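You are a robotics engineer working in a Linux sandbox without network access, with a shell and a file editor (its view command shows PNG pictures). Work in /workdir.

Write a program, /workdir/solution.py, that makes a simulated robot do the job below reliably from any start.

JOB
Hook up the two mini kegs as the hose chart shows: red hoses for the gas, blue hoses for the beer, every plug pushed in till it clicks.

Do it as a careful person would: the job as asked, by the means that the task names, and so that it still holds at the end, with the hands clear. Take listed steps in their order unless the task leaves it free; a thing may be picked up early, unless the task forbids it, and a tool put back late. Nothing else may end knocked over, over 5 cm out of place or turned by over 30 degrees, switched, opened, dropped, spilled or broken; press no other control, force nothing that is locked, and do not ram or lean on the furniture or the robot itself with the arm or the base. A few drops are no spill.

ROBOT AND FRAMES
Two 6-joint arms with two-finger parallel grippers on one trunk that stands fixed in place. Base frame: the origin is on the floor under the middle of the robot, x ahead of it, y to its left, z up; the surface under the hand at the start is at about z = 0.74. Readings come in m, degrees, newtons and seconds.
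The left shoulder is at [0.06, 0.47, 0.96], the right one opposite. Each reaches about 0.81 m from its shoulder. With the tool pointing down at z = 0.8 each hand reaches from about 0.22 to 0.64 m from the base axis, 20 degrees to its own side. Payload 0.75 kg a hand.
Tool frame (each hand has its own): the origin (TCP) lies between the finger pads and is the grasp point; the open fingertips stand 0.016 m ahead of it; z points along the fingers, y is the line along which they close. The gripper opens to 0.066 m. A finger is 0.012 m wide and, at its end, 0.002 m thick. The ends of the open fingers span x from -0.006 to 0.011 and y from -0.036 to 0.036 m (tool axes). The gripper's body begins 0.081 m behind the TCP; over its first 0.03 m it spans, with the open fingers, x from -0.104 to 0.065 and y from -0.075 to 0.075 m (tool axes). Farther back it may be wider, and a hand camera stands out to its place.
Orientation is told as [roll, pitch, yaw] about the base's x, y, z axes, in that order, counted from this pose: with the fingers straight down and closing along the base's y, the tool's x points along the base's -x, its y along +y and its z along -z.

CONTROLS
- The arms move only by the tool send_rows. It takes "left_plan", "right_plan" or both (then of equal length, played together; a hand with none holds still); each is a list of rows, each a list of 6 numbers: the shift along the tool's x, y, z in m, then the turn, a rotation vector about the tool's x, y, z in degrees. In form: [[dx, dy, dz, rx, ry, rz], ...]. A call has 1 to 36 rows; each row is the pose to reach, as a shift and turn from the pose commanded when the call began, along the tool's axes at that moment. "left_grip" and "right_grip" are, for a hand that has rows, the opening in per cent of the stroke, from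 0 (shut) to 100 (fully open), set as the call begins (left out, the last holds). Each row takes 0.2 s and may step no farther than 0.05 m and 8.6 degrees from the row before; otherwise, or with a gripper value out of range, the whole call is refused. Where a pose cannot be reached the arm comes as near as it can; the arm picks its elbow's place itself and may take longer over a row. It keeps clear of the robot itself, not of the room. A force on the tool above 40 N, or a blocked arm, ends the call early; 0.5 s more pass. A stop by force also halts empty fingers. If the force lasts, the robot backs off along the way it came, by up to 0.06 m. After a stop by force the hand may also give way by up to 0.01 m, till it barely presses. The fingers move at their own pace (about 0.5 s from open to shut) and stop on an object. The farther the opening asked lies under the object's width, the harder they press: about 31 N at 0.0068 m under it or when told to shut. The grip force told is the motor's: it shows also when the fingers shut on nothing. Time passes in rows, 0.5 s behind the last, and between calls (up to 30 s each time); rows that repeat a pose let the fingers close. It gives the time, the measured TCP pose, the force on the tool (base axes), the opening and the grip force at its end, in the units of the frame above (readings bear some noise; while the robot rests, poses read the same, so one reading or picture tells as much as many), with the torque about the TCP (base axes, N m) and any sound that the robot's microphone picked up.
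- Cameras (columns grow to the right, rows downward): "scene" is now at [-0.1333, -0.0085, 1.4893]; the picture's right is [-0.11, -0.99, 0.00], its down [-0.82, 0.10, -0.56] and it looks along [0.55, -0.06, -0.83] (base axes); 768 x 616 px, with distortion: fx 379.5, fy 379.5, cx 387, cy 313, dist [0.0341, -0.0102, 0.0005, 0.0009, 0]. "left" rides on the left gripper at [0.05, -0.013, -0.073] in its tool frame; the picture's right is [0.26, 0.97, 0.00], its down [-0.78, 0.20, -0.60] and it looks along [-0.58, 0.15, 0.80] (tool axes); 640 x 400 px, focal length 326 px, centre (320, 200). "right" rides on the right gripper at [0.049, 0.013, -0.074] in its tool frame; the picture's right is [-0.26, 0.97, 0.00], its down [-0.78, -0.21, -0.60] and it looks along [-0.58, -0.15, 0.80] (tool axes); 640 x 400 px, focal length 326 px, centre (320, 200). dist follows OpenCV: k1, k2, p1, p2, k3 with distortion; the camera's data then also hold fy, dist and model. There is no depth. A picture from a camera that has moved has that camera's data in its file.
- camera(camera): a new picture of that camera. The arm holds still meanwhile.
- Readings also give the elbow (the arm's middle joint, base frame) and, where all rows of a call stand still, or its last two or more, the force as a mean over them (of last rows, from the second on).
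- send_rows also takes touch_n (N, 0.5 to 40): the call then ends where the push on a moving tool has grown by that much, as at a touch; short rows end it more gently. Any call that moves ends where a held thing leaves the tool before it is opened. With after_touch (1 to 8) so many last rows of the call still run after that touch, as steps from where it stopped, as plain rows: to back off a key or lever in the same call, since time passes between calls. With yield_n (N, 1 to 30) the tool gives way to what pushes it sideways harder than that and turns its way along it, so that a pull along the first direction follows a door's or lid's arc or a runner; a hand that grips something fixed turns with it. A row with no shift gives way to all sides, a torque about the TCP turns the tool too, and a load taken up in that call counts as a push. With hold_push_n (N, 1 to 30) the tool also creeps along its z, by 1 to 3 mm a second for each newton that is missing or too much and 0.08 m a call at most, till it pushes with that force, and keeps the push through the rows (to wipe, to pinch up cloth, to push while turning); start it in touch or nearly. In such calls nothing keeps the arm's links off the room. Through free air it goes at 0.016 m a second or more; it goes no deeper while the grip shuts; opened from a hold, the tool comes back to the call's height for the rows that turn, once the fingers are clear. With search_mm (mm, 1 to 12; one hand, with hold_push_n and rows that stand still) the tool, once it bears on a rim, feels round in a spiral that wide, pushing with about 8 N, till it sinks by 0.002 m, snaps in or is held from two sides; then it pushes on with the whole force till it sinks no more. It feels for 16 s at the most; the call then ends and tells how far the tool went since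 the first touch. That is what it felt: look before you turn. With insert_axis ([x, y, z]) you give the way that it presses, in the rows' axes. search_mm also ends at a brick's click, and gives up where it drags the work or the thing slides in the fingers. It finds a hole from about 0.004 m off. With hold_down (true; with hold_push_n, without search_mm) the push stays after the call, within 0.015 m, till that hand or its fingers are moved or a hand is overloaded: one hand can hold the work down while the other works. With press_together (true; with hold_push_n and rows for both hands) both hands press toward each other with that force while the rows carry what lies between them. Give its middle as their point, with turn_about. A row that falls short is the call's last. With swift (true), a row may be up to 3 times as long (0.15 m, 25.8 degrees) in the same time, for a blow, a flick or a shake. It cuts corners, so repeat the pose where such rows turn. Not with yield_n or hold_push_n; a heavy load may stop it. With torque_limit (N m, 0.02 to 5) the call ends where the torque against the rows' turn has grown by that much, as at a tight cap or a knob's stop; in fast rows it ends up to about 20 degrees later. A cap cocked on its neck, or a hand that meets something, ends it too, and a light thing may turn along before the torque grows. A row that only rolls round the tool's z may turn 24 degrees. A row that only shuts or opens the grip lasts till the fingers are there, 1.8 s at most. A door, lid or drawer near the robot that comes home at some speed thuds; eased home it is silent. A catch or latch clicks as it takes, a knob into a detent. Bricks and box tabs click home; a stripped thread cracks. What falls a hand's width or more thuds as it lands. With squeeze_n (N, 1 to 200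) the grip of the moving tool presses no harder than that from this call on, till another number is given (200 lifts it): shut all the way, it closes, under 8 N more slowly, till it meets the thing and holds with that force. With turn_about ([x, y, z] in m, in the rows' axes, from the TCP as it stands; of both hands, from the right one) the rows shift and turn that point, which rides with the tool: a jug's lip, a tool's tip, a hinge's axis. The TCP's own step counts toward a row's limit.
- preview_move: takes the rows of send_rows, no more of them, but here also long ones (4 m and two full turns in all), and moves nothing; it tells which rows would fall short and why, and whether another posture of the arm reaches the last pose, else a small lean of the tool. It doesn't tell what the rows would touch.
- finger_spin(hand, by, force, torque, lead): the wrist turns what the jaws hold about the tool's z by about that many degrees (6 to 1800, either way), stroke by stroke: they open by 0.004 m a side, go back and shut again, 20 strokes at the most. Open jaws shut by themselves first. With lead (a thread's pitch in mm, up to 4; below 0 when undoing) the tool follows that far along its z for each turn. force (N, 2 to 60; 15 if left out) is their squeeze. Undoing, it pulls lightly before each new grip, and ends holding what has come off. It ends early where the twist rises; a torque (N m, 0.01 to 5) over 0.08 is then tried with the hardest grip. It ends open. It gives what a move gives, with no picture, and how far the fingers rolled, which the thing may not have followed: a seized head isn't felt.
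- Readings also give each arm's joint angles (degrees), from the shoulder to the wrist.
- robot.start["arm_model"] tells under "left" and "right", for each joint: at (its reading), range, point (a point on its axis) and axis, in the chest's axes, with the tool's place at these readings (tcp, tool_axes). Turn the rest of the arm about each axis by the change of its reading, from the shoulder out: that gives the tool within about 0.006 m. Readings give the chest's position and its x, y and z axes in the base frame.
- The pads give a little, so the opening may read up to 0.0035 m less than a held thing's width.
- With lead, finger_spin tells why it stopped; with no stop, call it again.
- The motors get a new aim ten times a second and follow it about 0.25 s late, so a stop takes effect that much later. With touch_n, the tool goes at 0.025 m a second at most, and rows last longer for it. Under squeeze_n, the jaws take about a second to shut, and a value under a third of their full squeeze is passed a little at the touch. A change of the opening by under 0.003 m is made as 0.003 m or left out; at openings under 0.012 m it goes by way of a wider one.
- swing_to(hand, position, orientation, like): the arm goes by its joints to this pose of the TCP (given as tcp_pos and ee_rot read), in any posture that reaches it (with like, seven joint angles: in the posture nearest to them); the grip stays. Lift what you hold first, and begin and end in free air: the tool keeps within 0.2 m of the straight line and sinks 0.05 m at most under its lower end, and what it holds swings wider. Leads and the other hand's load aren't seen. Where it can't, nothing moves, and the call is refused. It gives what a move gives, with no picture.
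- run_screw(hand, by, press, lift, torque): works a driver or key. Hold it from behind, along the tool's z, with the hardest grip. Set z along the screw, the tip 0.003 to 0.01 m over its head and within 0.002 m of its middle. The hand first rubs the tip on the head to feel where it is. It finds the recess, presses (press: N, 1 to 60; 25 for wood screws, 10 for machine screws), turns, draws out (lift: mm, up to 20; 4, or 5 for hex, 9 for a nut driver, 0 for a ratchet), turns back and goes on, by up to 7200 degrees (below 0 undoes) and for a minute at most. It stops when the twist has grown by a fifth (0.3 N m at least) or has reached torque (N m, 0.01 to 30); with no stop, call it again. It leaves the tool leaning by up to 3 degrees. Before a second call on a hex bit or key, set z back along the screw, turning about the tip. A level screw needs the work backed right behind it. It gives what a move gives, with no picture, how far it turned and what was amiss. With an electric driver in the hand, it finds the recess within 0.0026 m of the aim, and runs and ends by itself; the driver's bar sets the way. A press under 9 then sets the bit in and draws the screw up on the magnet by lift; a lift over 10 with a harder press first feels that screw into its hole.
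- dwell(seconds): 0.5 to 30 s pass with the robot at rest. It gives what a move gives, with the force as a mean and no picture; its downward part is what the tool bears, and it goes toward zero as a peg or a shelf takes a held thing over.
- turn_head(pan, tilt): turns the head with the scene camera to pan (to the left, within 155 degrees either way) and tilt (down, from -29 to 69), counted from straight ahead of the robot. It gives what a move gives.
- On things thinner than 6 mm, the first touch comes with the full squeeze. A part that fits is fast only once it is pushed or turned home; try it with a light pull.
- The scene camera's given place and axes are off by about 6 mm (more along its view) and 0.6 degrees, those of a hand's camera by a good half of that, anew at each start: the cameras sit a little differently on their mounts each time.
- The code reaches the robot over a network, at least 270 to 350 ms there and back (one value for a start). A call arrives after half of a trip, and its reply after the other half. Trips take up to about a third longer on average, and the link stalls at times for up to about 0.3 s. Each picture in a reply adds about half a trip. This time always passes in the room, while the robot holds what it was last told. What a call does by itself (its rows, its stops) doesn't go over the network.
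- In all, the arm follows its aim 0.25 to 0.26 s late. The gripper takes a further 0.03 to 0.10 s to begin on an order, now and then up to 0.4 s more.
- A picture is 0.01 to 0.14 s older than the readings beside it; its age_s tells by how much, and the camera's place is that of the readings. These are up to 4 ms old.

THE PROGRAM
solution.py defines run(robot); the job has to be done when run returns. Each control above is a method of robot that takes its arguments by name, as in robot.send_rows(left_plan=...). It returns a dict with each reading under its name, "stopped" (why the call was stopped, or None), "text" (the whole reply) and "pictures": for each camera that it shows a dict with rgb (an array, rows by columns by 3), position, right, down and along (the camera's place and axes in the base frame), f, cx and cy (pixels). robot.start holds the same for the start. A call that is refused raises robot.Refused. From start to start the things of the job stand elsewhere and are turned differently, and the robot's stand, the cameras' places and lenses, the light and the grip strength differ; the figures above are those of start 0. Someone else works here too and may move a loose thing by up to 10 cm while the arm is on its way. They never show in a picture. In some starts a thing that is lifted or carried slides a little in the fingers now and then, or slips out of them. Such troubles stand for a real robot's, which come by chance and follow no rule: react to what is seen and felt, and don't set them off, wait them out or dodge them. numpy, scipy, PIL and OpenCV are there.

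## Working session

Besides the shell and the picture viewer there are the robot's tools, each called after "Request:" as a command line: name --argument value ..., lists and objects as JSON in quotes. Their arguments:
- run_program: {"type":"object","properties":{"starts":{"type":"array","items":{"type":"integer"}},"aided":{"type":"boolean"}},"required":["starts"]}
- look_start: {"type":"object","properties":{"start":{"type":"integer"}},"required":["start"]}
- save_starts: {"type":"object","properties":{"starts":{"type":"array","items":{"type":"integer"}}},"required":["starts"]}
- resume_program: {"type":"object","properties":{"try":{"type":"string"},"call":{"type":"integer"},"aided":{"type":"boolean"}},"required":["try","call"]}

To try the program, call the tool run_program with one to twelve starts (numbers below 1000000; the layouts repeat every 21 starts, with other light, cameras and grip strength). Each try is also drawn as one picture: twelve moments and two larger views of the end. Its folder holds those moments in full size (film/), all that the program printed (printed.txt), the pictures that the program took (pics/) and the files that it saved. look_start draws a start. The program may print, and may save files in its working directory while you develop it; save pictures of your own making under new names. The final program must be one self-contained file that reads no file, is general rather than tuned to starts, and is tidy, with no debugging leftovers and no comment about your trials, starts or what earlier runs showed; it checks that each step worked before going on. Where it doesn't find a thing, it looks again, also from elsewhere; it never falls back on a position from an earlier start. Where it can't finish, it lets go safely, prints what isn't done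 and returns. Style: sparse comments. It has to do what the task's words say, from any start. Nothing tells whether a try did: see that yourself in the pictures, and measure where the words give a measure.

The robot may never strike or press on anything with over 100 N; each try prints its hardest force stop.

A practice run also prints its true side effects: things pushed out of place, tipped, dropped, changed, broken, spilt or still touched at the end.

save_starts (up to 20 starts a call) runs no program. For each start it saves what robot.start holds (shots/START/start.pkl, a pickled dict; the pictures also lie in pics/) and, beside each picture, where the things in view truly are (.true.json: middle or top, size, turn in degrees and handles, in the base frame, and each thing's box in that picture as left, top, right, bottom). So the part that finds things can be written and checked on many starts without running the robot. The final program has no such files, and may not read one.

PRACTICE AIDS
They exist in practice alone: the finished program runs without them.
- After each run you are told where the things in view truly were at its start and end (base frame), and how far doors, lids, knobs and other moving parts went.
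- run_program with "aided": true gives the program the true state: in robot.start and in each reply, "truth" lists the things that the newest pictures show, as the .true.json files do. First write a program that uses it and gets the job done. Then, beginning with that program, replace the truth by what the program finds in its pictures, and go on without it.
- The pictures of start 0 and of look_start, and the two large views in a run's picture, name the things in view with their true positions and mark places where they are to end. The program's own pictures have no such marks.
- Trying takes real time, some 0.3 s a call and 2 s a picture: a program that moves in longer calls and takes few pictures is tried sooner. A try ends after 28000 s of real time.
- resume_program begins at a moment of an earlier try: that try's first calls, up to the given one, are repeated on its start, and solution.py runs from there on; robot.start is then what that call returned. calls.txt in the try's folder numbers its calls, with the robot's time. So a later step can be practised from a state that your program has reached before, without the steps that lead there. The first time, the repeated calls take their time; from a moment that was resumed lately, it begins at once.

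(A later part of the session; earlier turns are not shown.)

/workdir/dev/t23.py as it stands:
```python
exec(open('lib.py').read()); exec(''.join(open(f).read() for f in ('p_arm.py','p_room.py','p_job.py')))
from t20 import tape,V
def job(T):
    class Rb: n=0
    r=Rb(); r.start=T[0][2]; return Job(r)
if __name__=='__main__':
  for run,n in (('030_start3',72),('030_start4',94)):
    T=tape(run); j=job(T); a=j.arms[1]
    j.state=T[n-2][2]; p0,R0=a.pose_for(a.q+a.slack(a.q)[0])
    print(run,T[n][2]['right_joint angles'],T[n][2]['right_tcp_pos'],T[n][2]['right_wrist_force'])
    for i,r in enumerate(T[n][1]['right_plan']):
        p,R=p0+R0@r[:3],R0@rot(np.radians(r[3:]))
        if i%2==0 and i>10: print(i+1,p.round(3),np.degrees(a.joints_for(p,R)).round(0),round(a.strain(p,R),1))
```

```bash
cd /workdir/dev; cat p_job.py
```

```text
# ---------------------------------------------------------------- the job

PARK = np.array([0.25, 0.45, 1.1])
HEAD_POSES = ((0, 48), (-14, 56), (14, 56), (0, 40))
AIM_OFFSETS = 0.001 * np.array([(-0.7, 0), (0.7, 0), (-2.2, 0), (-0.7, 1.6), (-0.7, -1.6)])


class Job:
    def __init__(self, robot):
        self.robot, self.state = robot, robot.start
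        self.arms = [Arm(self, 'left'), Arm(self, 'right')]
        self.clicks = 0
        self.sockets, self.mounts, self.filled = {}, {}, set()
        self.arm = self.held = self.colour = self.expected = self.rest = None
        self.tried, self.before, self.pitch = [], [], PITCH
        self.shift = np.zeros(3)

    def call(self, name, **arguments):
        try:
            reply = getattr(self.robot, name)(**arguments)
        except self.robot.Refused as refusal:
            raise Trouble(f'{name} was refused: {refusal}') from None
        self.clicks += any(word in str(reply.get('heard')) for word in ('snap', 'click'))
        self.state = {**self.state, **reply}
        if reply.get('heard'): self.log('heard', name, reply['heard'])  #D
        return reply

    def log(self, *what):  #D
        print('%3d %4d' % (self.robot.n, self.state['clock']), *[np.round(w, 3) if isinstance(w, (float, np.floating)) else w for w in what])  #D
  #D
    def true_plug(self, p):  #D
        return [(t['centre'], t['tilt']) for t in self.truth or [] if 'plug' in t['name'] and norm(np.array(t['centre']) - p) < 0.04]  #D
  #D
    def spy(self, camera='scene', colour=None):  #D
        reply = self.robot.spy(camera)  #D
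        if reply: self.log('  spy', camera, [(t['centre'], t['tilt']) for t in reply.get('truth') or [] if t['name'] == self.colour + ' plug' and t['centre'][2] > 0.751])  #D
  #D
    def look(self, camera):
        reply = self.call('camera', camera=camera)
        self.truth = reply.get('truth')  #D
        return View(reply['pictures'][camera], self.mounts.get(camera, np.zeros(3)))

    def room(self, arm, hose=None):
        hoses = [hose_beads(seated(self.sockets[a]), seated(self.sockets[b]))
                 for _, a, b in HOSES if a in self.filled and b in self.filled]
        if hose is not None:
            hoses.append(hose_beads(*[Part(end.centre - self.shift, end.axis) for end in hose]))
        return Room(arm, equipment_beads(self.sockets, self.filled), hoses, self.shift)

    def anchored(self, anchor, plug):
        return None if anchor is None else (seated(self.sockets[anchor] + self.shift), plug)

    # Moving about

    def travel(self, arm, pose, hose=None, grip=None):
        room, cost = self.room(arm, hose), np.inf
        if self.held is not None:
            cost, path = room.route(carry_path(arm.pose, self.held, pose))
        if not np.isfinite(cost):
            if self.held is not None: self.log('carry by joints')  #D
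            cost, path = room.route(arm.sweep(*pose))
        self.log('travel', arm.side, pose[0], 'cost', cost, 'gap', min(room.gap(room.hard, *x) for x in path))  #D
        arm.trace(path, grip)

    def park(self, arm):
        pose = PARK * [1, arm.left, 1], TOOL_DOWN
        if self.sockets and norm(arm.pose[0] - pose[0]) > 0.05:
            try:
                self.travel(arm, pose)
            except Trouble:
                self.slip_out(arm)
                raise
        if not arm.aim_known or norm(arm.pose[0] - pose[0]) > 0.05:
            arm.swing(*pose)

    def back_away(self, arm, opening, distance=0.07):
        self.held = None
        arm.relax()
        arm.grip(opening)
        p, R = arm.pose
        ways = [distance * (0.3 * UP - R[:, 2]), -0.03 * R[:, 2], 0.05 * UP, 0.02 * UP]
        arm.nudge(p + next((way for way in ways if np.isfinite(arm.strain(p + way, R))), 0), R, 0.012)
        self.arm = None

    def slip_out(self, arm):
        """Tips the hand forward and draws it back, so that a loop of hose slides off the lump on its back."""
        p, R = arm.pose
        room, azimuth = self.room(arm), bearing(np.cross(R[:, 1], UP))
        options = []
        for dip, back, up in itertools.product((105, 90, 75, 60), (0.12, 0.08, 0.04), (-0.03, 0, 0.03)):
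            tipped = facing(azimuth, np.radians(dip))
            start = p + R @ LUMP - tipped @ LUMP + up * UP
            poses = (start, tipped), (start - back * level(azimuth), tipped)
            path = between((p, R), poses[0], 0.02, 6) + between(*poses, 0.025, 6)
            cost = sum(room.cost(*pose, 0.04) for pose in poses) + 100 * max(0, BENCH + 0.08 - start[2])
            options.append((cost + (105 - dip) / 15 - 30 * back + 25 * up, path))
        for cost, path in sorted(options, key=first):
            if cost < 10 and all(np.isfinite(arm.strain(*pose)) for pose in path):
                self.log('slip out', cost, path[-1][0], path[-1][1][:, 2])  #D
                arm.trace(path)
                return

    # Finding things

    def calibrate(self, arm):
        """Finds where the hand's camera truly sits, from two pictures of the open fingers that agree."""
        fits = []
        for aside in (0.33, 0.45, 0.25, 0.39):
            arm.swing(PARK * [1, aside / PARK[1] * arm.left, 1], TOOL_DOWN)
            if arm.reading('grip_width') < 0.06:
                arm.grip(100)
            view = self.look(arm.side)
            fits.append(fit_mount(view, *arm.pose, arm.reading('grip_width')))
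            self.log('mount', arm.side, fits[-1][0] * 1000, fits[-1][1])  #D
            if any(norm(fits[-1][0] - mount) < 0.0015 for mount, _ in fits[:-1]):
                break
        self.mounts[arm.side] = max(fits, key=lambda fit: fit[1])[0]
        arm.eye = arm.eye + view.R @ self.mounts[arm.side] @ arm.pose[1]

    def survey(self):
        for pan, tilt in HEAD_POSES:
            self.call('turn_head', pan=pan, tilt=tilt)
            sockets, scores = find_sockets(self.look('scene'))
            self.log('survey', np.round(scores, 2), *[v[:2] for v in sockets.values()])  #D
            if (np.array(scores) > [0.2, 0.15, 0.08, 0.4, 0.4]).all():
                self.sockets = sockets
                return
        raise Trouble('the sockets were not found')

    def overviews(self):
        """Pictures of the bench from one head pose after another. The kegs stand loose, so they are followed."""
        for i, (pan, tilt) in enumerate(HEAD_POSES):
            if norm(np.subtract(self.state['head pan, tilt'], (pan, tilt))) > 2:
                self.call('turn_head', pan=pan, tilt=tilt)
            view = self.look('scene')
            kegs = find_kegs(view, self.sockets['splitter IN'], self.sockets['tap PALE'])
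            for (gas, beer, score), names in zip(kegs, (SOCKETS[4:6], SOCKETS[6:8])):
                moved = max(norm(gas - self.sockets[names[0]]), norm(beer - self.sockets[names[1]]))
                if i == 0 and score > 0.45 and moved > 0.012 + 0.012 * len(self.filled & set(names)):
                    self.log('KEG MOVED', names, moved, gas, beer)  #D
                    self.sockets.update(zip(names, (gas, beer)))
            yield view

    def bench_plugs(self, view, colour=None):
        return find_bench_plugs(view, colour or self.colour, self.sockets['splitter IN'][0] + 0.03)

    def free_end(self, view, plugs, anchor):
        """Which of the plugs is the loose one of the hose that sits in the anchor socket."""
        start = self.sockets[anchor] + 0.02 * UP
        plugs = [plug for plug in plugs if norm(plug.centre - start) < HOSE_LENGTH + 0.05]
        if not plugs:
            return None
        doubts = np.minimum(gaps_from(view, self.colour, start, [plug.centre for plug in plugs]) / 0.025, 4)
        for i, plug in enumerate(plugs):
            doubts[i] += 14 * max(0, 0.95 - plug.score) + 0.7 * self.tries_at(plug)
            doubts[i] += min(norm(plug.centre - self.expected.centre) / 0.06, 2.5) if self.expected else 0
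            doubts[i] += 3 * any(norm(plug.centre - old.centre) < 0.008 for old in self.before)
        self.log('free end', [(p.centre[:2].round(3).tolist(), round(p.score, 1), round(float(d), 1)) for p, d in zip(plugs, doubts)], self.expected and self.expected.centre)  #D
        return plugs[doubts.argmin()] if doubts.min() < 7 else None

    def tries_at(self, plug):
        return sum(norm(plug.centre - place) < 0.02 for place in self.tried)

    def sight_plug(self, arm, guess, searches, others=()):
        """The plug near the guess, unless it is rather one of the others. Each search is (radius, spread of axis)."""
        def miss(fit, plug):
            return norm(fit.centre - plug.centre) + angle(fit.axis, plug.axis) / 4000

        view, found = self.look(arm.side), []
        for radius, sd_axis in searches:
            found += [fit for fit in find_plugs(view, self.colour, *guess[:2], radius, sd_axis)
                      if fit.score > 0.5 and norm(fit.centre - guess.centre) < 1.5 * radius + 0.005
                      and all(miss(fit, guess) < miss(fit, other) for other in others)]
            if any(fit.score > 0.65 for fit in found):
                break
        self.log('  sight', [(f.centre.round(3).tolist(), f.axis.round(2).tolist(), round(f.score, 2)) for f in found], self.true_plug(guess.centre))  #D
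        return max(found, default=None, key=lambda fit: fit.score - 0.1 * miss(fit, guess) / radius)

    def check_hold(self, arm):
        """Looks how the plug sits in the fingers, and returns the picture."""
        view, (p, R) = self.look(arm.side), arm.pose
        if not 0.011 < arm.reading('grip_width') < 0.0205:
            raise Trouble('the fingers do not hold a plug')
        fit = fit_held(view, self.colour, p + R @ self.held.centre, R @ self.held.axis, R[:, 1])
        if fit.score > 0.5:
            self.held = Part((fit.centre - p) @ R, fit.axis @ R, fit.score)
        else:
            self.held = self.held._replace(score=(self.held.score + fit.score) / 2)
        self.log('  held', (self.held.centre * 1000).round(1), 'pitch %.1f side %.1f' % (held_pitch(self.held), np.degrees(self.held.axis[1])), fit.score, arm.reading('grip_width'), self.true_plug(p))  #D
        return view

    def need_good_hold(self):
        held = self.held
        if held.score < 0.42 or bite(held) < 0.003 or not (26 < held_pitch(held) < 56 and 0.012 < jutting(held) < 0.028):
            raise Trouble('the plug sits badly in the fingers')

    def sight_socket(self, arm, name, azimuth, far_end):
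        """The socket's ring, told from its neighbours by the pattern that they make together."""
        colour = {socket: colour for colour, *ends in HOSES for socket in ends}
        others = [place - self.sockets[name] for other, place in self.sockets.items()
                  if other != name and other not in self.filled and colour[other] == self.colour]
        guess, room = self.sockets[name], self.room(arm)
        towards = (far_end - guess)[1] * arm.left > 0
        sightings = []
        for view in (0, 1, 3, 2) if towards else (1, 0, 2, 3):
            poses = {turn: lookout(guess, azimuth + turn, arm, view) for turn in np.arange(-4, 5) * 0.2}
            cost, pose = min(((room.cost(*pose) + 6 * turn ** 2, pose) for turn, pose in poses.items()), key=first)
            if cost > 10:
                continue
            self.travel(arm, pose)
            rings = [ring for ring in find_rings(self.check_hold(arm), self.colour, guess, UP, 0.1)
                     if ring.score > 0.4 and abs(ring.centre[2] - guess[2]) < 0.035]
            for ring in rings:
                mates = sum(any(norm(mate.centre - ring.centre - step) < 0.014 for mate in rings) for step in others)
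                sightings.append((2 * ring.score + 0.8 * mates - (norm(ring.centre - guess) / 0.04) ** 2, ring))
            self.log('  rings', [((r.centre - guess).round(3).tolist(), round(r.score, 2), round(m, 2)) for m, r in sightings])  #D
            merit, ring = max(sightings, key=first, default=(-1, None))
            if merit > 0.4 and ring.score > 0.8:
                break
        merit, ring = max(sightings, key=first, default=(-1, None))
        if merit < 0.3:
            raise Trouble(f'{name} was not seen')
        self.shift = ring.centre - guess
        return ring

    def sight_ring(self, arm, ring, *radii):
        view, found = self.check_hold(arm), []
        self.need_good_hold()
        for radius in radii:
            found += [fit for fit in find_rings(view, self.colour, *ring[:2], radius)
                      if fit.score > 0.45 and norm(fit.centre - ring.centre) < radius + 0.006]
            if any(fit.score > 0.7 for fit in found):
                break
        self.log('  ring', [(r.centre, r.axis.round(3), round(r.score, 2)) for r in sorted(found, key=lambda r: -r.score)][:1])  #D
        return max(found, key=lambda fit: fit.score, default=None)

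    def approach(self, arm, ring, azimuth):
        """Brings the plug over the socket look by look, till the ring is seen where it was expected."""
        room = self.room(arm)
        steep = hold_at(max(held_pitch(self.held), 39))._replace(centre=self.held.centre)
        poses = [peeking(arm, steep, ring, azimuth, 0.024, -0.003, side * 0.02 * arm.left) for side in (1, -1)]
        for cost, pose in sorted(((np.round(room.cost(*pose)), pose) for pose in poses), key=first):
            if cost < 15:
                arm.nudge(*pose)
                seen = self.sight_ring(arm, ring, 0.022)
                if seen is not None and seen.score > 0.6:
                    ring = seen
                    break
        else:
            return None
        for beyond in (0.005, 0.005, 0.008, 0.003):
            arm.nudge(*peeking(arm, self.held, ring, azimuth, 0.006 + beyond, beyond), 0.01)
            seen = self.sight_ring(arm, ring, 0.007, 0.025)
            if seen is not None:
                settled, ring = norm(seen.centre - ring.centre) < 0.0055 and seen.score > 0.6, seen
                if settled:
                    return ring
        return None

    # Handling a plug

    def pick(self, arm, plug, anchor, plugs):
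        """Closes in on one of the plugs look by look, grasps it and lifts it."""
        def grasp(*near):
            cost, p, R = self.room(arm, self.anchored(anchor, plug)).grasp(plug, self.pitch, *near)
            if p is not None: self.log('  grasp', arm.side, 'cost', cost, 'pitch', np.degrees(np.arcsin(plug.axis @ R[:, 2])), 'y_z', R[2, 1])  #D
            if cost > 25:
                raise Trouble('there is no room to grasp a plug')
            return p, R

        def sighted(*searches):
            seen = self.sight_plug(arm, plug, searches, others)
            if seen is None:
                raise Trouble('a plug is not where it was')
            return seen

        self.tried.append(plug.centre)
        others = [other for other in plugs if other.score > 0.85 and norm(other.centre - plug.centre) > 0.012]
        pose, self.arm = grasp(), arm
        self.travel(arm, backed(*pose, 0.1), self.anchored(anchor, plug), grip=100)
< truncated lines 283-324 >
...s.product((15, 25, 35, 45), (0.27, 0.24, 0.3), (0.2, 0.15)):
            turn = rot(unit(np.cross(hose, UP)) * np.radians(max(0, angle(hose, UP) - short)))
            tip = self.sockets[anchor] * [1, 1, 0] + min(radius, norm(way)) * unit(way) + (BENCH + height) * UP
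            pose = holding(self.held, tip, turn @ R)
            options.append((room.cost(*pose, 0.05) + short / 10 - 10 * height + 10 * abs(radius - 0.27), pose))
        cost, pose = min(options, key=first)
        self.log('stand up', cost, angle(-pose[1] @ self.held.axis, UP))  #D
        if cost < 12:
            self.travel(arm, pose)
            self.spy()  #D

    def plant(self, arm, spot):
        """Lifts the hose till its far plug dangles, and sets that plug down beyond the spot, to be dragged there."""
        way = unit(spot.axis * [1, 1, 0])
        options = []
        for beyond, swing in itertools.product((0.045, 0.02, -0.01, -0.05, -0.1), (-0.6, -0.3, 0, 0.3, 0.6)):
            lean, place = rot(UP * swing) @ way, (spot.centre + beyond * way) * [1, 1, 0]
            for azimuth, foul in zip(AZIMUTHS[::3], fouling(lean)[::3]):
                R = rot(np.cross(UP, lean) * np.pi / 4) @ upright(self.held, azimuth)
                pose = holding(self.held, place - 0.11 * lean + (BENCH + 0.385) * UP, R)
                cost = arm.strain(*pose) + 2 * foul + 0.5 * azimuth ** 2 + lean[0] ** 2 + swing ** 2 - 40 * beyond
                options.append((cost + 100 * max(0, 0.27 - place[0]), pose, place))
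        cost, (p, R), place = min(options, key=first)
        self.log('plant', cost, spot.centre, place)  #D
        if np.isfinite(cost):
            self.travel(arm, (p, R))
            arm.send([arm.aim] * 5)
            self.spy()  #D
            steps = [p - 0.09 * UP - back * way for back in (0.08, 0.04, 0)]
            arm.nudge(next((step for step in steps if np.isfinite(arm.strain(step, R))), p), R)
            self.spy()  #D

    def put_down(self, arm, plug):
        arm.relax()
        arm.nudge(arm.pose[0] + 0.03 * UP, arm.pose[1], 0.006)
        cost, p, R = self.room(arm).grasp(plug, min(held_pitch(self.held), PITCH))
        self.log('put down', cost, plug.centre)  #D
        if not np.isfinite(cost):
            raise Trouble('there is no room to put the plug down')
        R = turn_onto(R @ self.held.axis, plug.axis) @ R
        p = plug.centre - R @ self.held.centre
        self.travel(arm, (p + 0.07 * UP, R))
        arm.nudge(p + 0.008 * UP, R, 0.01)
        self.expected = plug
        self.back_away(arm, 60)

    def depth(self, arm, ring):
        p, R = arm.pose
        return (ring.centre - p - R @ tip_of(self.held)) @ ring.axis

    def enter(self, arm, ring, azimuth):
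        """Works the tip into the socket as far as the catch, and gives the ring as last seen; None if it fails."""
        def over(height, offset=(0, 0)):
            forward = unit(np.cross(level(azimuth + np.pi / 2), ring.axis))
            tip = ring.centre + height * ring.axis + offset[0] * forward + offset[1] * np.cross(ring.axis, forward)
            return holding(self.held, tip, upright(self.held, azimuth, ring.axis))

        clicks = self.clicks
        for offset in AIM_OFFSETS:
            arm.nudge(*over(0.006, offset), 0.005)
            ring = self.sight_ring(arm, ring, 0.005) or ring
            for height in (0.004, 0.001, -0.002):
                if height < 0: pre = (arm.pose[0] - over(0)[0]) @ rot(UP * azimuth) * 1000  #D
                arm.nudge(*over(height, offset))
            if self.depth(arm, ring) < -0.005:
                self.log('  BLOCKED', self.depth(arm, ring) * 1000)  #D
                break
            arm.press(-ring.axis, 10, 3)
            self.log('  try', offset * 1000, 'pre', pre.round(1), 'end', ((arm.pose[0] - over(0)[0]) @ rot(UP * azimuth) * 1000).round(1), arm.reading('wrist_force'))  #D
            if 0.0028 < self.depth(arm, ring) < 0.006:
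                arm.press(-ring.axis, 13, 2)
            arm.relax()
            self.check_hold(arm)
            self.log('  depth', self.depth(arm, ring) * 1000)  #D
            if 0.0045 < self.depth(arm, ring) < 0.015 or self.clicks > clicks:
                return ring
            arm.nudge(arm.pose[0] + (0.009 + self.depth(arm, ring)) * ring.axis, arm.pose[1], 0.003)
        arm.nudge(arm.pose[0] + 0.03 * ring.axis, arm.pose[1], 0.006)
        return None

    def straighten(self, arm, ring, azimuth, held):
        """Stands the plug upright about the part of its stem that is in the socket."""
        p, R = arm.pose
        deep = self.depth(arm, ring) / 2
        tip = p + R @ (tip_of(self.held) - deep * self.held.axis) - deep * ring.axis
        self.log('  lean', (np.degrees(-R @ self.held.axis - ring.axis) @ rot(UP * azimuth)).round(1), 'hole', ((tip - ring.centre) @ rot(UP * azimuth) * 1000).round(1))  #D
        if norm(np.cross(tip - ring.centre, ring.axis)) > 0.0065:
            raise Trouble('the plug is beside its socket')
        arm.nudge(*holding(held, tip, upright(held, azimuth, ring.axis)))

    def push_home(self, arm, ring, azimuth):
        """Presses the plug in till it clicks, and takes it anew whenever it sits low or askew in the fingers."""
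        clicks = self.clicks
        for force, sway in ((16, 0), (18, 2.5), (20, 4), (24, 2), (24, 4), (28, 3)):
            if jutting(self.held) < 0.017 or abs(held_pitch(self.held) - self.pitch) > 10:
                self.log('  regrip')  #D
                higher = hold_at(self.pitch)._replace(centre=GRASP_POINT + 0.002 * hold_at(self.pitch).axis)
                arm.grip(40)
                self.straighten(arm, ring, azimuth, higher)
                arm.grip(0)
                self.held = higher
                self.check_hold(arm)
            self.straighten(arm, ring, azimuth, self.held)
            p0 = arm.pose[0]  #D
            arm.press(-ring.axis, force, 3, sway)
            self.log('  push', force, ((arm.pose[0] - p0) @ rot(UP * azimuth) * 1000).round(1), arm.reading('wrist_force'))  #D
            if self.clicks > clicks:
                return
            arm.relax()
            self.check_hold(arm)
        raise Trouble('the plug does not click')

    def plug_in(self, arm, name, far_end):
        socket, clicks = self.sockets[name], self.clicks
        dislike = fouling(far_end - socket)
        for _ in range(3):
            self.shift = np.zeros(3)
            costs = self.room(arm).insertion(socket, self.held) + dislike
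            ring = self.sight_socket(arm, name, AZIMUTHS[costs.argmin()], far_end)
            self.spy()  #D
            self.need_good_hold()
            costs = self.room(arm).insertion(ring.centre, self.held) + dislike
            azimuth = AZIMUTHS[costs.argmin()]
            self.log('insert', name, arm.side, 'cost', costs.min(), 'az', np.degrees(azimuth))  #D
            if costs.min() > 25:
                raise Trouble(f'there is no room for the hand at {name}')
            ring = self.approach(arm, ring, azimuth)
            ring = ring and self.enter(arm, ring, azimuth)
            if ring:
                break
            self.log('NOT ENTERED')  #D
            dislike += 3 * np.exp(-((AZIMUTHS - azimuth) / 0.2) ** 2)
        else:
            raise Trouble(f'the plug does not go into {name}')
        self.spy()  #D
        if self.clicks == clicks:
            self.push_home(arm, ring, azimuth)
        self.filled.add(name)
        self.log('SEATED', name)  #D
        self.back_away(arm, 45, 0.03)
        self.slip_out(arm)
        self.spy()  #D

    # Choosing what to do

    def spots(self, view, socket, partner):
        """Places where the loose end of a hose in this socket could wait, as (cost, plug), best first."""
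        place = self.sockets[socket]
        free = ndimage.distance_transform_edt(cv2.blur(np.maximum(*view.colour.values()), (3, 3)) < 0.3)
        plugs = [plug for colour in view.colour for plug in self.bench_plugs(view, colour) if plug.score > 0.8]
        rooms = [self.room(arm) for arm in self.arms]
        costs = [min(room.best_pitch(self.sockets[partner])[1] + fouling(place - self.sockets[partner])) for room in rooms]
        reach = 0.33 if place[2] > 0.86 else 0.375
        options = []
        for turn, radius in itertools.product((-68, -58, -48, -38, -26, 26, 38, 48, 58, 68), (reach, reach - 0.03)):
            way = -level(np.radians(turn))
            plug = Part(place * [1, 1, 0] + radius * way + (BENCH + 0.013) * UP, nose_down(way))
            if not self.sockets['tap STOUT'][1] < plug.centre[1] < self.sockets['regulator OUT'][1] + 0.1:
                continue
            cost = min((cost + room.grasp(plug)[0] for room, cost in zip(rooms, costs) if cost < 20), default=np.inf)
            cost += ((abs(turn) - 50) / 20) ** 2 + 10 * (reach - radius) + max(0, (0.34 - plug.centre[0]) / 0.04) ** 2
            cost += 2 * (way[1] * (self.sockets[partner] - place)[1] < 0 and 'OUT' not in socket + partner)
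            cost += max(0, 1 - sample(free, view.project(plug.centre[None]))[0] * view.depth(plug.centre) / view.f / 0.03)
            cost += sum(3 * max(0, 1 - norm(other.centre - plug.centre) / 0.08) for other in plugs)
            options.append((cost, plug))
        return sorted(options, key=first)

    def crowding(self, view, plug):
        """How much hose lies where the fingers would come down beside a plug."""
        side = unit(np.cross(UP, plug.axis))
        places = np.array([plug.centre + s * plug.axis + t * side for s in (-0.008, 0, 0.008)
                           for t in (-0.024, -0.019, 0.019, 0.024)])
        return sample(np.maximum(*view.colour.values()), view.project(places)).mean()

    def first_end(self, ends):
        """Takes any loose hose and plugs it into one of the two sockets."""
        for view in self.overviews():
            plugs = [Part(centre, unit(axis * [1, 1, 0]), score) for centre, axis, score in self.bench_plugs(view)]
            cost, arm, plug, name, spot = min(self.openings(view, plugs, ends), key=first, default=[np.inf] * 5)
            if np.isfinite(cost):
                break
        else:
            raise Trouble(f'no loose {self.colour} hose was found within reach')
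        self.log('FIRST', name, arm.side, 'cost', cost, plug.centre, plug.axis, 'crowd', self.crowding(view, plug), 'spot', spot.centre)  #D
        self.expected, self.before = spot, plugs
        self.pitch = self.room(arm).best_pitch(self.sockets[name])[0]
        self.rest = Part(np.array([self.sockets[name][0] - 0.22, plug.centre[1], BENCH + 0.009]),
                         np.array([0, np.copysign(1, plug.axis[1]), 0]))
        self.pick(arm, plug, None, plugs)
        self.plant(arm, spot)
        self.plug_in(arm, name, spot.centre)

    def openings(self, view, plugs, ends):
        """The ways to begin with a hose, as (cost, arm, plug, socket, spot for its other end)."""
        for name, partner in (ends, ends[::-1]):
            spots = self.spots(view, name, partner)
            for arm in self.arms:
                room = self.room(arm)
                reach = room.best_pitch(self.sockets[name])[1] + 3 * ('keg' in name)
                for plug in plugs if np.isfinite(reach.min()) else []:
                    cost = room.grasp(plug)[0] + 12 * self.crowding(view, plug)
                    cost += 30 * max(0, 0.95 - plug.score) + 3 * self.tries_at(plug)
                    for wait, spot in spots:
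                        turning = min(reach + fouling(spot.axis)) + 5 * (plug.axis[1] * spot.axis[1] > 0)
                        yield cost + wait + turning, arm, plug, name, spot

    def second_end(self, anchor, name):
        """Plugs in the other end, or moves it first to where an arm that reaches the socket can take it."""
        for view in self.overviews():
            plugs = self.bench_plugs(view)
            plug = self.free_end(view, plugs, anchor)
            if plug is not None:
                break
        plug, self.expected = plug or self.expected, None
        if plug is None:
            raise Trouble('the loose end of a hose was not found')
        way = unit(2 * unit(plug.axis * [1, 1, 0]) + unit((plug.centre - self.sockets[anchor]) * [1, 1, 0]))
        plug = Part(plug.centre, nose_down(way))
        options = []
        for arm in self.arms:
            room = self.room(arm, self.anchored(anchor, plug))
            pitch, reach = self.room(arm).best_pitch(self.sockets[name])
            options.append((room.grasp(plug, pitch)[0] + min(*reach, 18), reach.min() < 18, arm, pitch))
        cost, reaches, arm, self.pitch = min(options, key=first)
        self.log('SECOND', name, arm.side, 'cost', cost, reaches, plug.centre)  #D
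        self.rest = self.spots(view, anchor, name)[0][1]
        self.pick(arm, plug, anchor, plugs)
        if reaches:
            self.stand_up(arm, anchor)
            self.plug_in(arm, name, self.sockets[anchor])

    def clear_hands(self):
        """Lays down what a hand still holds, and parks both arms."""
        for attempt in range(3):
            try:
                if self.held is not None and self.arm.reading('grip_width') > 0.004 and attempt < 2:
                    self.put_down(self.arm, self.rest)
                elif self.arm is not None:
                    self.back_away(self.arm, 60)
            except Trouble as trouble:
                print('Trying again:', trouble)
                self.log('TROUBLE in recovery', trouble)  #D
        for arm in self.arms:
            self.park(arm)
        self.shift = np.zeros(3)

    def connect(self, colour, *ends):
        self.colour, self.tried = colour, []
        for _ in range(14):
            todo = [name for name in ends if name not in self.filled]
            try:
                self.clear_hands()
                if not todo:
                    return
                if len(todo) == 2:
                    self.first_end(ends)
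                else:
                    self.second_end(ends[ends[0] == todo[0]], todo[0])
            except Trouble as trouble:
                print('Trying again:', trouble)
                self.log('TROUBLE', trouble)  #D
                self.troubles = getattr(self, 'troubles', 0) + 1  #D
                self.spy()  #D
                if self.troubles >= STOP: raise RuntimeError  #D
        self.clear_hands()
        if not self.filled.issuperset(ends):
            raise Trouble(f'the hose from {ends[0]} to {ends[1]} could not be connected')


def run(robot):
    job = Job(robot)
    try:
        for arm in job.arms:
            job.calibrate(arm)
            job.park(arm)
        job.survey()
        for hose in HOSES:
            job.connect(*hose)
    except Trouble as trouble:
        print('Giving up:', trouble)
    job.look('scene')  #D
    missing = [name for name in SOCKETS if name not in job.filled]
    print('Not plugged in: ' + ', '.join(missing) if missing else 'All five hoses are plugged in.')
```

```bash
cd /workdir/dev; cat p_base.py p_arm.py p_room.py
```

```text
"""Hooks up two mini kegs: three red gas hoses and two blue beer hoses, as on the hose chart."""
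import itertools
from collections import namedtuple

import cv2
import numpy as np
from scipy import ndimage, sparse
from scipy.sparse.csgraph import dijkstra
from scipy.spatial.transform import Rotation

UP = np.array([0.0, 0.0, 1.0])
TOOL_DOWN = np.diag([-1.0, 1.0, -1.0])
BENCH, SPLITTER_TOP, KEG_TOP = 0.74, 0.822, 0.923
KEG_SPAN = 0.028
SOCKETS = ('regulator OUT', 'splitter IN', 'splitter PALE', 'splitter STOUT', 'pale keg GAS', 'pale keg BEER',
           'stout keg GAS', 'stout keg BEER', 'tap PALE', 'tap STOUT')
HOSES = (('blue', 'tap PALE', 'pale keg BEER'), ('blue', 'tap STOUT', 'stout keg BEER'),
         ('red', 'splitter PALE', 'pale keg GAS'), ('red', 'splitter STOUT', 'stout keg GAS'),
         ('red', 'regulator OUT', 'splitter IN'))
HOSE_LENGTH = 0.43

# A plug (its axis points to the tip) or a socket's ring (its axis points up), and how well it fits the picture.
Part = namedtuple('Part', 'centre axis score', defaults=[1.0])


class Trouble(Exception):
    """A step did not work."""


def first(option):
    return option[0]


def norm(v):
    return np.linalg.norm(v, axis=-1)


def unit(v):
    v = np.asarray(v, float)
    return v / np.maximum(norm(v), 1e-12)[..., None]


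def rot(vector):
    return cv2.Rodrigues(np.asarray(vector, float))[0]


def rotvec(R):
    return Rotation.from_matrix(R).as_rotvec()


def angle(a, b):
    return np.degrees(np.arccos(np.clip(np.sum(unit(a) * unit(b), -1), -1, 1)))


def turn_onto(a, b):
    return rot(unit(np.cross(a, b)) * np.radians(angle(a, b)))


def level(azimuth):
    return np.array([np.cos(azimuth), np.sin(azimuth), 0.0])


def bearing(v):
    return np.arctan2(v[1], v[0])


def wrapped(radians):
    return (radians + np.pi) % (2 * np.pi) - np.pi


def across(d):
    a = unit(np.cross(d, UP if abs(d[2]) < 0.9 else [1.0, 0, 0]))
    return a, np.cross(d, a)


# ---------------------------------------------------------------- arms

JOINTS = [0, 1, 3, 4, 5, 6]
STIFFNESS = np.array([160.0, 220.0, 370.0, 35.0, 105.0, 12.0])


def between(a, b, step, degrees):
    """Even steps from one pose to another."""
    shift, turn = b[0] - a[0], rotvec(b[1] @ a[1].T)
    n = int(max(norm(shift) / step, np.degrees(norm(turn)) / degrees)) + 1
    return [(a[0] + shift * t, rot(turn * t) @ a[1]) for t in np.arange(1, n + 1) / n]


class Arm:
    """Kinematics and motion of one arm. It keeps track of the pose that was last commanded."""

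    def __init__(self, job, side):
        self.job, self.side = job, side
        start = job.robot.start
        model = start['arm_model'][side]
        at = np.radians(model['at'])[JOINTS]
        self.range = np.radians(model['range'])[JOINTS]
        points = np.array(model['point'])[JOINTS] + start['chest position']
        axes = unit(model['axis'])[JOINTS]
        tcp = np.array(model['tcp']) + start['chest position']
        self.shoulder = points[1]
        upper, fore = points[2] - points[1], points[4] - points[2]
        self.lengths = norm(upper), norm(fore), norm(tcp - points[4])
        out = unit((points[4] - points[1]) * [1, 1, 0])
        side_axis = np.cross(UP, out)
        self.signs = np.sign([axes[0] @ UP, axes[1] @ side_axis, axes[2] @ side_axis, axes[3] @ fore,
                              axes[4] @ side_axis, axes[5] @ (tcp - points[4])])
        self.zero = np.zeros(6)
        self.zero = at - self.joints_for(tcp, Rotation.from_matrix(np.transpose(model['tool_axes'])).as_matrix())
        self.aim, self.aim_known = self.pose, False
        self.left = 1 if side == 'left' else -1
        self.eye = (start['pictures'][side]['position'] - self.pose[0]) @ self.pose[1]

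    def chain(self, q):
        """Joint places, joint axes and the tool's pose."""
        a = (q - self.zero) * self.signs
        X, Y = np.eye(3)[:2]
        base = rot(UP * a[0])
        upper = base @ rot(Y * a[1])
        fore = upper @ rot(Y * a[2])
        roll = fore @ rot(X * a[3])
        hand = roll @ rot(Y * a[4]) @ rot(X * a[5])
        elbow = self.shoulder + upper[:, 0] * self.lengths[0]
        wrist = elbow + fore[:, 0] * self.lengths[1]
        places = np.array([self.shoulder, self.shoulder, elbow, wrist, wrist, wrist])
        axes = np.array([UP, base[:, 1], base[:, 1], fore[:, 0], roll[:, 1], hand[:, 0]]) * self.signs[:, None]
        return places, axes, wrist + hand[:, 0] * self.lengths[2], hand[:, ::-1] * [-1, 1, 1]

    def pose_for(self, q):
        return self.chain(q)[2:]

    def joints_for(self, p, R):
        """The elbow-up, wrist-down solution, or None out of reach."""
        l1, l2, l3 = self.lengths
        w = p - R[:, 2] * l3 - self.shoulder
        d = norm(w)
        if not 0.1 < d < l1 + l2:
            return None
        yaw = np.arctan2(w[1], w[0])
        lift = -np.arctan2(w[2], np.hypot(w[0], w[1])) - np.arccos((l1 * l1 + d * d - l2 * l2) / (2 * l1 * d))
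        bend = np.pi - np.arccos((l1 * l1 + l2 * l2 - d * d) / (2 * l1 * l2))
        M = (rot(UP * yaw) @ rot([0, lift + bend, 0])).T @ (R * [-1, 1, 1])[:, ::-1]
        wrist = np.arctan2(M[1, 0], -M[2, 0]), np.arccos(np.clip(M[0, 0], -1, 1)), np.arctan2(M[0, 1], M[0, 2])
        return np.r_[yaw, lift, bend, wrist] * self.signs + self.zero

    def jacobian(self, q):
        places, axes, p, _ = self.chain(q)
        return np.cross(axes, p - places).T

    def reading(self, name):
        return self.job.state[f'{self.side}_{name}']

    @property
    def pose(self):
        turn = Rotation.from_euler('xyz', self.reading('ee_rot'), degrees=True).as_matrix()
        return np.array(self.reading('tcp_pos'), float), turn @ TOOL_DOWN

    @property
    def q(self):
        q = self.joints_for(*self.pose)
        return np.radians(self.reading('joint angles'))[JOINTS] if q is None else q

    def slack(self, q):
        """Middle and half width of the band in which a joint's aim can move while friction holds the joint."""
        reach = norm((self.pose_for(q)[0] - self.shoulder)[:2])
        middle = np.array([0, -2.6 * reach, -0.35, 0, 0, 0]) * self.signs
        return np.radians(middle), np.radians([0.17, 0.25 + 1.5 * reach, 0.42, 0.22, 0.3, 0.22])

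    def strain(self, p, R):
        """How awkward a pose is: 0 well within reach, infinite out of it."""
        q = self.joints_for(p, R)
        if q is None:
            return np.inf
        spare = np.degrees(np.r_[np.minimum(q - self.range[:, 0], self.range[:, 1] - q), (q - self.zero)[[2, 4]]])
        least, ample = np.array([[2, 1.5, 2, 2, 2, 2, 16, 9], [10, 5, 5, 10, 10, 12, 50, 30]])
        return np.inf if (spare < least).any() else 3 * np.sum(np.clip((ample - spare) / (ample - least), 0, 1) ** 2)

    def swing(self, p, R):
        orientation = Rotation.from_matrix(R @ TOOL_DOWN).as_euler('xyz', degrees=True)
        reply = self.job.call('swing_to', hand=self.side, position=list(p), orientation=list(orientation))
        self.aim, self.aim_known = (np.array(p, float), R), not reply['stopped']

    def send(self, aims, grip=None):
        aims = [pose for a, b in zip([self.aim] + aims, aims) for pose in between(a, b, 0.048, 8.3)]
        for i in range(0, len(aims), 36):
            p0, R0 = self.aim
            order = {f'{self.side}_plan': [[*R0.T @ (p - p0), *np.degrees(rotvec(R0.T @ R))] for p, R in aims[i:i + 36]]}
            if grip is not None:
                order[f'{self.side}_grip'] = grip
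            reply = self.job.call('send_rows', **order)
            self.aim = aims[i:i + 36][-1]
            stop = reply['stopped'] or next((reply[key] for key in reply if 'out of reach' in key), None)
            if stop:
                self.aim, self.aim_known = self.pose, False
                raise Trouble(f'the {self.side} arm was stopped: {stop}')

    def grip(self, opening):
        self.send([self.aim] * 3, opening)

    def solve(self, p, R):
        q = self.joints_for(p, R)
        if q is None:
            raise Trouble(f"a place is out of the {self.side} arm's reach")
        return q

    def trace(self, poses, grip=None):
        """Moves through the poses, leading each joint's aim past the friction that holds the joint back."""
        q, aims = self.q, []
        lead = self.solve(*self.aim) - q
        for pose in poses:
            goal = self.solve(*pose)
            middle, half = self.slack(goal)
            share = np.clip(np.abs(goal - q) / np.radians(0.06), 0, 1)
            lead = lead + share * (middle + half * np.sign(goal - q) - lead)
            aims.append(self.pose_for(goal + lead))
            q = goal
        self.send(aims + aims[-1:] * 2, grip)

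    def nudge(self, p, R, step=0.02, grip=None):
        self.trace(between(self.pose, (p, R), step, 4), grip)

    def sweep(self, p, R):
        """The poses on a straight line of the joints from here to there."""
        a, b = self.q, self.solve(p, R)
        n = int(max(norm(p - self.pose[0]) / 0.025, np.degrees(np.abs(b - a).max()) / 5)) + 1
        return [self.pose_for(a + (b - a) * t) for t in np.arange(1, n + 1) / n]

    def press(self, down, force, turns, sway=0):
        """Pushes along a direction while a small sideways force and a lean circle round, so that nothing wedges."""
        q, (p, R) = self.q, self.pose
        middle, half = self.slack(q)
        sink = self.solve(p + 0.002 * down, R) - q
        friction = middle + 0.5 * half * np.clip(sink / np.radians(0.1), -1, 1)
        phi = np.arange(8 * turns + 1)[:, None] * np.pi / 4
        a, b = across(down)
        ways = np.clip(np.minimum(1.5 * phi / phi[-1], phi[::-1]), 0, 1) * (np.cos(phi) * a + np.sin(phi) * b)
        aims = []
        for way in ways:
            lean = rot(np.cross(way, down) * np.radians(sway))
            goal = self.solve(p + 0.022 * down - lean @ (0.02 * down), lean @ R)
            aims.append(self.pose_for(goal + friction + (force * down + 3.5 * way) @ self.jacobian(q) / STIFFNESS))
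        self.send(aims)

    def relax(self):
        rest = self.pose_for(self.q + self.slack(self.q)[0])
        self.send(between(self.aim, rest, 0.01, 4) + [rest] * 2)


# ---------------------------------------------------------------- planning

# The hand as boxes in tool axes (x from, x to, y from, y to, z from, z to): fingers, rail, camera, mount, wrist.
HAND = 0.001 * np.array([(-9, 15, -19, 19, -12, 13), (-17, 23, -28, 28, -35, -12), (-28, 30, -45, 45, -81, -35),
                         (-23, 23, -75, 75, -105, -81), (23, 66, -27, 1, -100, -62), (-96, -23, -21, 21, -135, -90),
                         (-105, -96, -21, 21, -125, -110), (-40, 40, -42, 42, -245, -105)]).reshape(-1, 3, 2)
HAND_CORNERS = np.array([corner for box in HAND[2:] for corner in itertools.product(*box)])
FINGER_ENDS = np.array([[x, y, 0.016] for x in (-0.002, 0.008) for y in (-0.017, 0.017)])
LUMP = np.array([-0.09, 0, -0.115])
GRASP_POINT = np.array([0.002, 0, 0.009])
PITCH = 43  # A held plug's angle from the tool's x towards its z.
AZIMUTHS = np.radians(np.arange(-104, 105, 4))


def beads(radius, *points):
    """Balls (x, y, z, radius) along a line of points."""
    rows = [np.linspace(a, b, int(norm(b - a) / radius) + 2) for a, b in zip(points, points[1:])]
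    return np.pad(np.vstack(rows), ((0, 0), (0, 1)), constant_values=radius)


def hose_beads(a, b):
    """Balls along the likely course of a hose between two plugs."""
    t = np.linspace(0, 1, 30)[:, None]
    start, end = a.centre - 0.02 * a.axis, b.centre - 0.02 * b.axis
    curves = [(1 - t) ** 2 * (1 + 2 * t) * start + t ** 2 * (3 - 2 * t) * end
              - 3 * h * t * (1 - t) * ((1 - t) * a.axis + t * b.axis) for h in np.arange(0.04, 0.3, 0.02)]
    curve = min(curves, key=lambda c: abs(norm(np.diff(c, axis=0)).sum() - HOSE_LENGTH))
    return np.pad(curve, ((0, 0), (0, 1)), constant_values=0.004)


def seated(socket):
    return Part(socket + 0.0145 * UP, -UP)


def equipment_beads(sockets, filled):
    outlet, inlet, _, last, *kegs, pale, stout = [sockets[name] for name in SOCKETS]
    rows = [beads(0.018, outlet + [0, -0.005, -0.018], outlet + [0, 0.05, -0.018], outlet + [-0.02, 0.05, -0.018]),
            beads(0.02, outlet + [0, 0.04, -0.03], outlet + [0, 0.04, -0.15])]
    rows += [beads(0.019, inlet + [0, 0.012, -z], last + [0, -0.012, -z]) for z in (0.018, 0.055)]
    for gas, beer in (kegs[:2], kegs[2:]):
        middle = (gas + beer) / 2
        rows += [beads(0.017, gas - 0.015 * UP, beer - 0.015 * UP), beads(0.066, middle - 0.078 * UP, middle - 0.18 * UP)]
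    rows += [beads(0.02, pale + [x, 0.02, -z], stout + [x, -0.02, -z])
             for x, z in ((0, 0.019), (-0.022, 0.019), (-0.022, 0.06), (-0.022, 0.11))]
    for tap in (pale, stout):
        rows += [beads(0.019, tap + [-0.0725, 0, 0.02], tap + [-0.0725, 0, -0.03]),
                 beads(0.013, tap + [-0.045, 0, -0.045], tap + [-0.075, 0, -0.045], tap + [-0.09, 0, -0.08])]
    rows += [beads(0.01, sockets[name] + 0.008 * UP, sockets[name] + 0.03 * UP) for name in filled]
    return np.vstack(rows)


class Room:
    """What one arm has to keep clear of: the equipment, the robot's own front, and if it can the hoses."""

    def __init__(self, arm, hard, hoses, shift):
        self.arm = arm
        own = [beads(0.03, np.array([0.143, -0.56, z]), np.array([0.143, 0.56, z])) for z in (0.79, 0.842)]
        self.hard, self.hoses = np.vstack([hard + [*shift, 0], *own]), [hose + [*shift, 0] for hose in hoses]
        self.boxes = HAND.copy()
        self.boxes[:, 1] = np.sort(HAND[:, 1] * arm.left)

    def gap(self, balls, p, R, first_box=0):
        local, boxes = ((balls[:, :3] - p) @ R)[:, None], self.boxes[first_box:]
        out = np.maximum(boxes[..., 0] - local, local - boxes[..., 1])
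        return (norm(np.maximum(out, 0)) + np.minimum(out.max(-1), 0) - balls[:, 3:]).min()

    def cost(self, p, R, margin=0.03, first_box=0):
        cost = self.arm.strain(p, R)
        if np.isfinite(cost):
            cost += 12 * max(0, 1 - self.gap(self.hard, p, R, first_box) / margin) ** 2
            cost += sum(0.6 * np.clip(1 - self.gap(hose, p, R, 2) / 0.015, 0, 1.8) ** 2 for hose in self.hoses)
        return cost

    def grasp(self, plug, pitch=PITCH, near=None, leeway=0.3):
        """The best grasp of a plug as (cost, p, R), if possible within the leeway (radians) of a given orientation."""
        centre, axis = plug[:2]
        rear = max(0, -axis[2])
        floor = centre[2] - max(0.009 + 0.01 * rear, 0.003 + TIP * rear)
        top = across(axis)[1] * -1
        best = np.inf, np.inf, None, None
        for roll, tilt in itertools.product(np.arange(-180, 180, 12), [*np.arange(pitch, 30, -4), min(pitch, 20), 8]):
            over = rot(axis * np.radians(roll)) @ top
            z = axis * np.sin(np.radians(tilt)) - over * np.cos(np.radians(tilt))
            y = np.cross(axis, over)
            R = np.column_stack([np.cross(y, z), y, z])
            p = centre - R @ GRASP_POINT
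            lift = max(0, floor - 0.0005 - p[2] - (FINGER_ENDS @ R[2]).min())
            if lift > 0.004 * max(over[2], 0) or p[2] + (HAND_CORNERS @ R[2]).min() < floor + 0.002:
                continue
            p = p + over * lift / max(over[2], 0.1)
            cost = (lift / 0.002) ** 2 + min(((tilt - pitch) / 5) ** 2, 8) + 0.8 * (1 - over[2]) + 3 * R[2, 1] ** 2
            change = 0 if near is None else (norm(rotvec(R @ near.T)) / leeway) ** 2
            if cost + change < best[0]:
                cost += self.cost(p, R) + 0.3 * self.cost(*backed(p, R, 0.1), 0.04)
                best = min(best, (cost + change, cost, p, R), key=first)
        return best[1:]

    def insertion(self, socket, held):
        """The cost of plugging in with the hand facing along each of the azimuths."""
        costs = 0.5 * (AZIMUTHS - bearing(socket - self.arm.shoulder)) ** 2
        for i, azimuth in enumerate(AZIMUTHS):
            R = upright(held, azimuth)
            costs[i] += self.cost(*holding(held, socket - 0.009 * UP, R), 0.022, 1)
            if np.isfinite(costs[i]):
                costs[i] += 0.3 * self.cost(*holding(held, socket + 0.01 * UP, R), 0.022, 1)
                costs[i] += 0.3 * min(self.cost(*lookout(socket, azimuth, self.arm, 1)), 8)
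        return (costs + ndimage.maximum_filter1d(np.where(np.isfinite(costs), costs, 0), 5)) / 2

    def best_pitch(self, socket):
        """The pitch to hold a plug at for this socket, and the cost of each azimuth. A flatter hand reaches farther."""
        options = []
        for pitch in (PITCH, PITCH - 4, PITCH - 8):
            costs = self.insertion(socket, hold_at(pitch - 3)) + (PITCH - pitch) ** 2 / 30
            farther = socket + 0.01 * unit((socket - self.arm.shoulder) * [1, 1, 0])
            costs += 6 * np.isinf(self.insertion(farther, hold_at(pitch + 1)))
            options.append((costs.min(), pitch, costs))
            if costs.min() < 3:
                break
        return min(options, key=first)[1:]

    def route(self, poses):
        """The poses, bent upward or towards the robot where they come too close to something."""
        bump = np.sqrt(np.abs(np.sin(np.pi * np.arange(1, len(poses) + 1) / len(poses))))
        options = []
        for back, up in itertools.product((0, 0.05, 0.1), (0, 0.05, 0.1, 0.16)):
            path = [(p + k * np.array([-back, 0, up]), R) for (p, R), k in zip(poses, bump)]
            options.append((np.mean([self.cost(*pose, 0.05) for pose in path]) + 2 * (back + up), path))
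            if options[0][0] < 0.1:
                break
        return min(options, key=first)


def fouling(way):
    """The cost, for each azimuth, of the hand's body pushing aside a hose that arches this way."""
    return np.maximum(0, (np.degrees(np.sign(way[1]) * (bearing(way) - AZIMUTHS)) - 115) / 20) ** 2


def backed(p, R, distance):
    return p + R @ [0.2 * distance, 0, -distance], R


def facing(azimuth, dip):
    """The tool pointing that way and that far below level, with its camera underneath."""
    z = level(azimuth) * np.cos(dip) - UP * np.sin(dip)
    y = level(azimuth + np.pi / 2)
    return np.column_stack([np.cross(y, z), y, z])


def upright(held, azimuth, up=UP):
    R = facing(azimuth, np.radians(held_pitch(held)))
    return turn_onto(R @ held.axis, -up) @ R


def held_pitch(held):
    return np.degrees(np.arctan2(held.axis[2], held.axis[0]))


def hold_at(pitch):
    return Part(GRASP_POINT, np.array([np.cos(np.radians(pitch)), 0, np.sin(np.radians(pitch))]))


def nose_down(way):
    """The axis of a plug that its arching hose tips forward on the bench."""
    return way * np.cos(0.4) - UP * np.sin(0.4)


def tip_of(plug):
    return plug.centre + TIP * plug.axis


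def jutting(held):
    return (tip_of(held) - FINGER_ENDS[2] * [1, 0, 1]) @ held.axis


def bite(held):
    """How far the fingers' ends reach past the plug's axis."""
    return np.cross(FINGER_ENDS[0] - held.centre, held.axis)[1]


def holding(held, tip, R):
    return tip - R @ tip_of(held), R


def lookout(socket, azimuth, arm, view):
    """A pose whose camera sees the socket past the fingers and the held plug."""
    slope, aside, distance = ((-0.27, -0.18, 0.22), (-0.24, 0.42, 0.22), (-0.24, 0.45, 0.28), (-0.27, -0.24, 0.28))[view]
    R = facing(azimuth, np.radians(43))
    return socket - R @ ([0.05, -0.013 * arm.left, -0.073] + distance * unit([slope, aside * arm.left, 1])), R


def peeking(arm, held, ring, azimuth, height, beyond, aside=0.0):
    """A pose with the plug upright and this high over the ring, whose camera sees the ring just past the tip."""
    mark = tip_of(held) + beyond * held.axis + [0, aside, 0]
    ray, R = mark - arm.eye, upright(held, azimuth, ring.axis)
    return ring.centre - R @ (mark + ray * (height - beyond) / (ray @ held.axis)), R


def carry_path(start, held, end):
    """Poses between two, such that the hose stays on its side of the hand instead of swinging over it."""
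    def described(p, R):
        hose = -R @ held.axis
        azimuth = bearing((turn_onto(hose, UP) @ R)[:, 2])
        return np.r_[p + R @ tip_of(held), azimuth, wrapped(bearing(hose) - azimuth), np.radians(angle(hose, UP))]

    a, b = described(*start), described(*end)
    if b[5] < 0.35:
        limit = max(abs(a[4]), 2.0)
        b[4] = np.clip(a[4] + a[3] - b[3], -limit, limit)
    n = int(max(norm(b[:3] - a[:3]) / 0.02, np.abs(b[3:] - a[3:]).max() / 0.07)) + 1
    steps = [(x[:3], rot(level(x[3] + x[4] + np.pi / 2) * x[5]) @ upright(held, x[3])) for x in np.linspace(a, b, n + 1)[1:]]
    rest = rotvec(end[1] @ steps[-1][1].T)
    return [holding(held, tip, rot(rest * (i + 1) / n) @ R) for i, (tip, R) in enumerate(steps)]
```

```bash
cd /workdir/dev; sed -n 280,328p p_job.py; cat t25.py; cat build.sh
```

```text
        others = [other for other in plugs if other.score > 0.85 and norm(other.centre - plug.centre) > 0.012]
        pose, self.arm = grasp(), arm
        self.travel(arm, backed(*pose, 0.1), self.anchored(anchor, plug), grip=100)
        seen = sighted((0.04, 15 if anchor is None else 25))
        offset = (seen.centre - plug.centre) * [1, 1, 0]
        plug, self.shift = seen, 0.7 * np.clip(offset, -0.02, 0.02)
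        others = [other._replace(centre=other.centre + offset) for other in others]
        pose = grasp()
        if norm(rotvec(pose[1] @ arm.pose[1].T)) > 0.4:
            self.travel(arm, backed(*pose, 0.1), self.anchored(anchor, plug))
            plug = sighted((0.025, 20))
            pose = grasp(pose[1])
        for distance, opening in ((0.05, 70), (0.022, 52), (0.008, 42)):
            arm.nudge(*backed(*pose, distance), distance / 2 + 0.004, opening)
            plug = sighted((0.013, 12), (0.035, 20))
            pose = grasp(pose[1], 0.3 if distance > 0.03 else 0.06)
        lead = np.zeros(3)
        for look in range(8):
            # The back of the hand may bear on an arching hose and shove its plug ahead.
            arm.nudge(pose[0] + lead, pose[1], 0.008)
            seen = self.sight_plug(arm, plug, ((0.012, 10), (0.04, 20)), others) or plug
            forward = unit(seen.axis * [1, 1, 0])
            slid, plug = (seen.centre - plug.centre) @ forward, seen
            lead = forward * min(slid, 0.015) * (slid > 0.006)
            pose = grasp(pose[1], 0.04)
            if norm(pose[0] - arm.pose[0]) < 0.0028 + 0.0003 * look:
                break
        p, R = arm.pose
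        arm.grip(0)
        self.log('  shut', arm.reading('grip_width') * 1000, (p - pose[0]) @ R * 1000)  #D
        if not 0.0135 < arm.reading('grip_width') < 0.0195:
            raise Trouble('the fingers did not close on the plug alone')
        self.held = Part(GRASP_POINT, plug.axis @ R, 0.0)
        way = np.zeros(3) if anchor is None else unit((self.sockets[anchor] - p) * [1, 1, 0])
        arm.nudge(p + 0.06 * UP + 0.01 * way, R, 0.012)
        self.check_hold(arm)
        self.need_good_hold()

    def stand_up(self, arm, anchor):
        """Raises the plug and tips it towards upright, so that the hand cannot scoop up the hose when it turns."""
        p, R = arm.pose
        room, hose = self.room(arm), -R @ self.held.axis
        way = (p - self.sockets[anchor]) * [1, 1, 0]
        options = []
        for short, radius, height in itertools.product((15, 25, 35, 45), (0.27, 0.24, 0.3), (0.2, 0.15)):
            turn = rot(unit(np.cross(hose, UP)) * np.radians(max(0, angle(hose, UP) - short)))
            tip = self.sockets[anchor] * [1, 1, 0] + min(radius, norm(way)) * unit(way) + (BENCH + height) * UP
            pose = holding(self.held, tip, turn @ R)
            options.append((room.cost(*pose, 0.05) + short / 10 - 10 * height + 10 * abs(radius - 0.27), pose))
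from t23 import *
np.set_printoptions(precision=3,suppress=True,linewidth=200)
print(bite(hold_at(43)))
for d in sorted(glob.glob('/workdir/shots/*'),key=lambda s:int(s.split('/')[-1]))[:21]:
    st=pickle.load(open(d+'/start.pkl','rb'))
    j=job([(0,0,st)]); j.sockets,sc=find_sockets(View(st['pictures']['scene'])); out=[]
    for n in SOCKETS:
        r=[j.room(a).best_pitch(j.sockets[n]) for a in j.arms]
        out.append('/'.join('-' if c.min()>30 else '%d:%.0f'%(p,c.min()) for p,c in r))
    print(d.split('/')[-1],' '.join(out))
# build.sh final | build.sh [spy cameras] [run call]
cd /workdir/dev; cat p_base.py p_view.py p_scene.py p_arm.py p_room.py p_job.py > ../solution.py
if [ "$1" = final ]; then grep -v '#D$' ../solution.py > /tmp/s.py; mv /tmp/s.py ../solution.py
else cat d_tape.py >> ../solution.py; echo "SPY='$1'; STOP=${STOP:-3}" >> ../solution.py
  if [ -n "$2" ]; then echo "RESUME=('$(ls -d /workdir/runs/$2)',$3)" >> ../solution.py; else echo "RESUME=()" >> ../solution.py; fi
fi
python3 -m py_compile ../solution.py && wc -l ../solution.py
```

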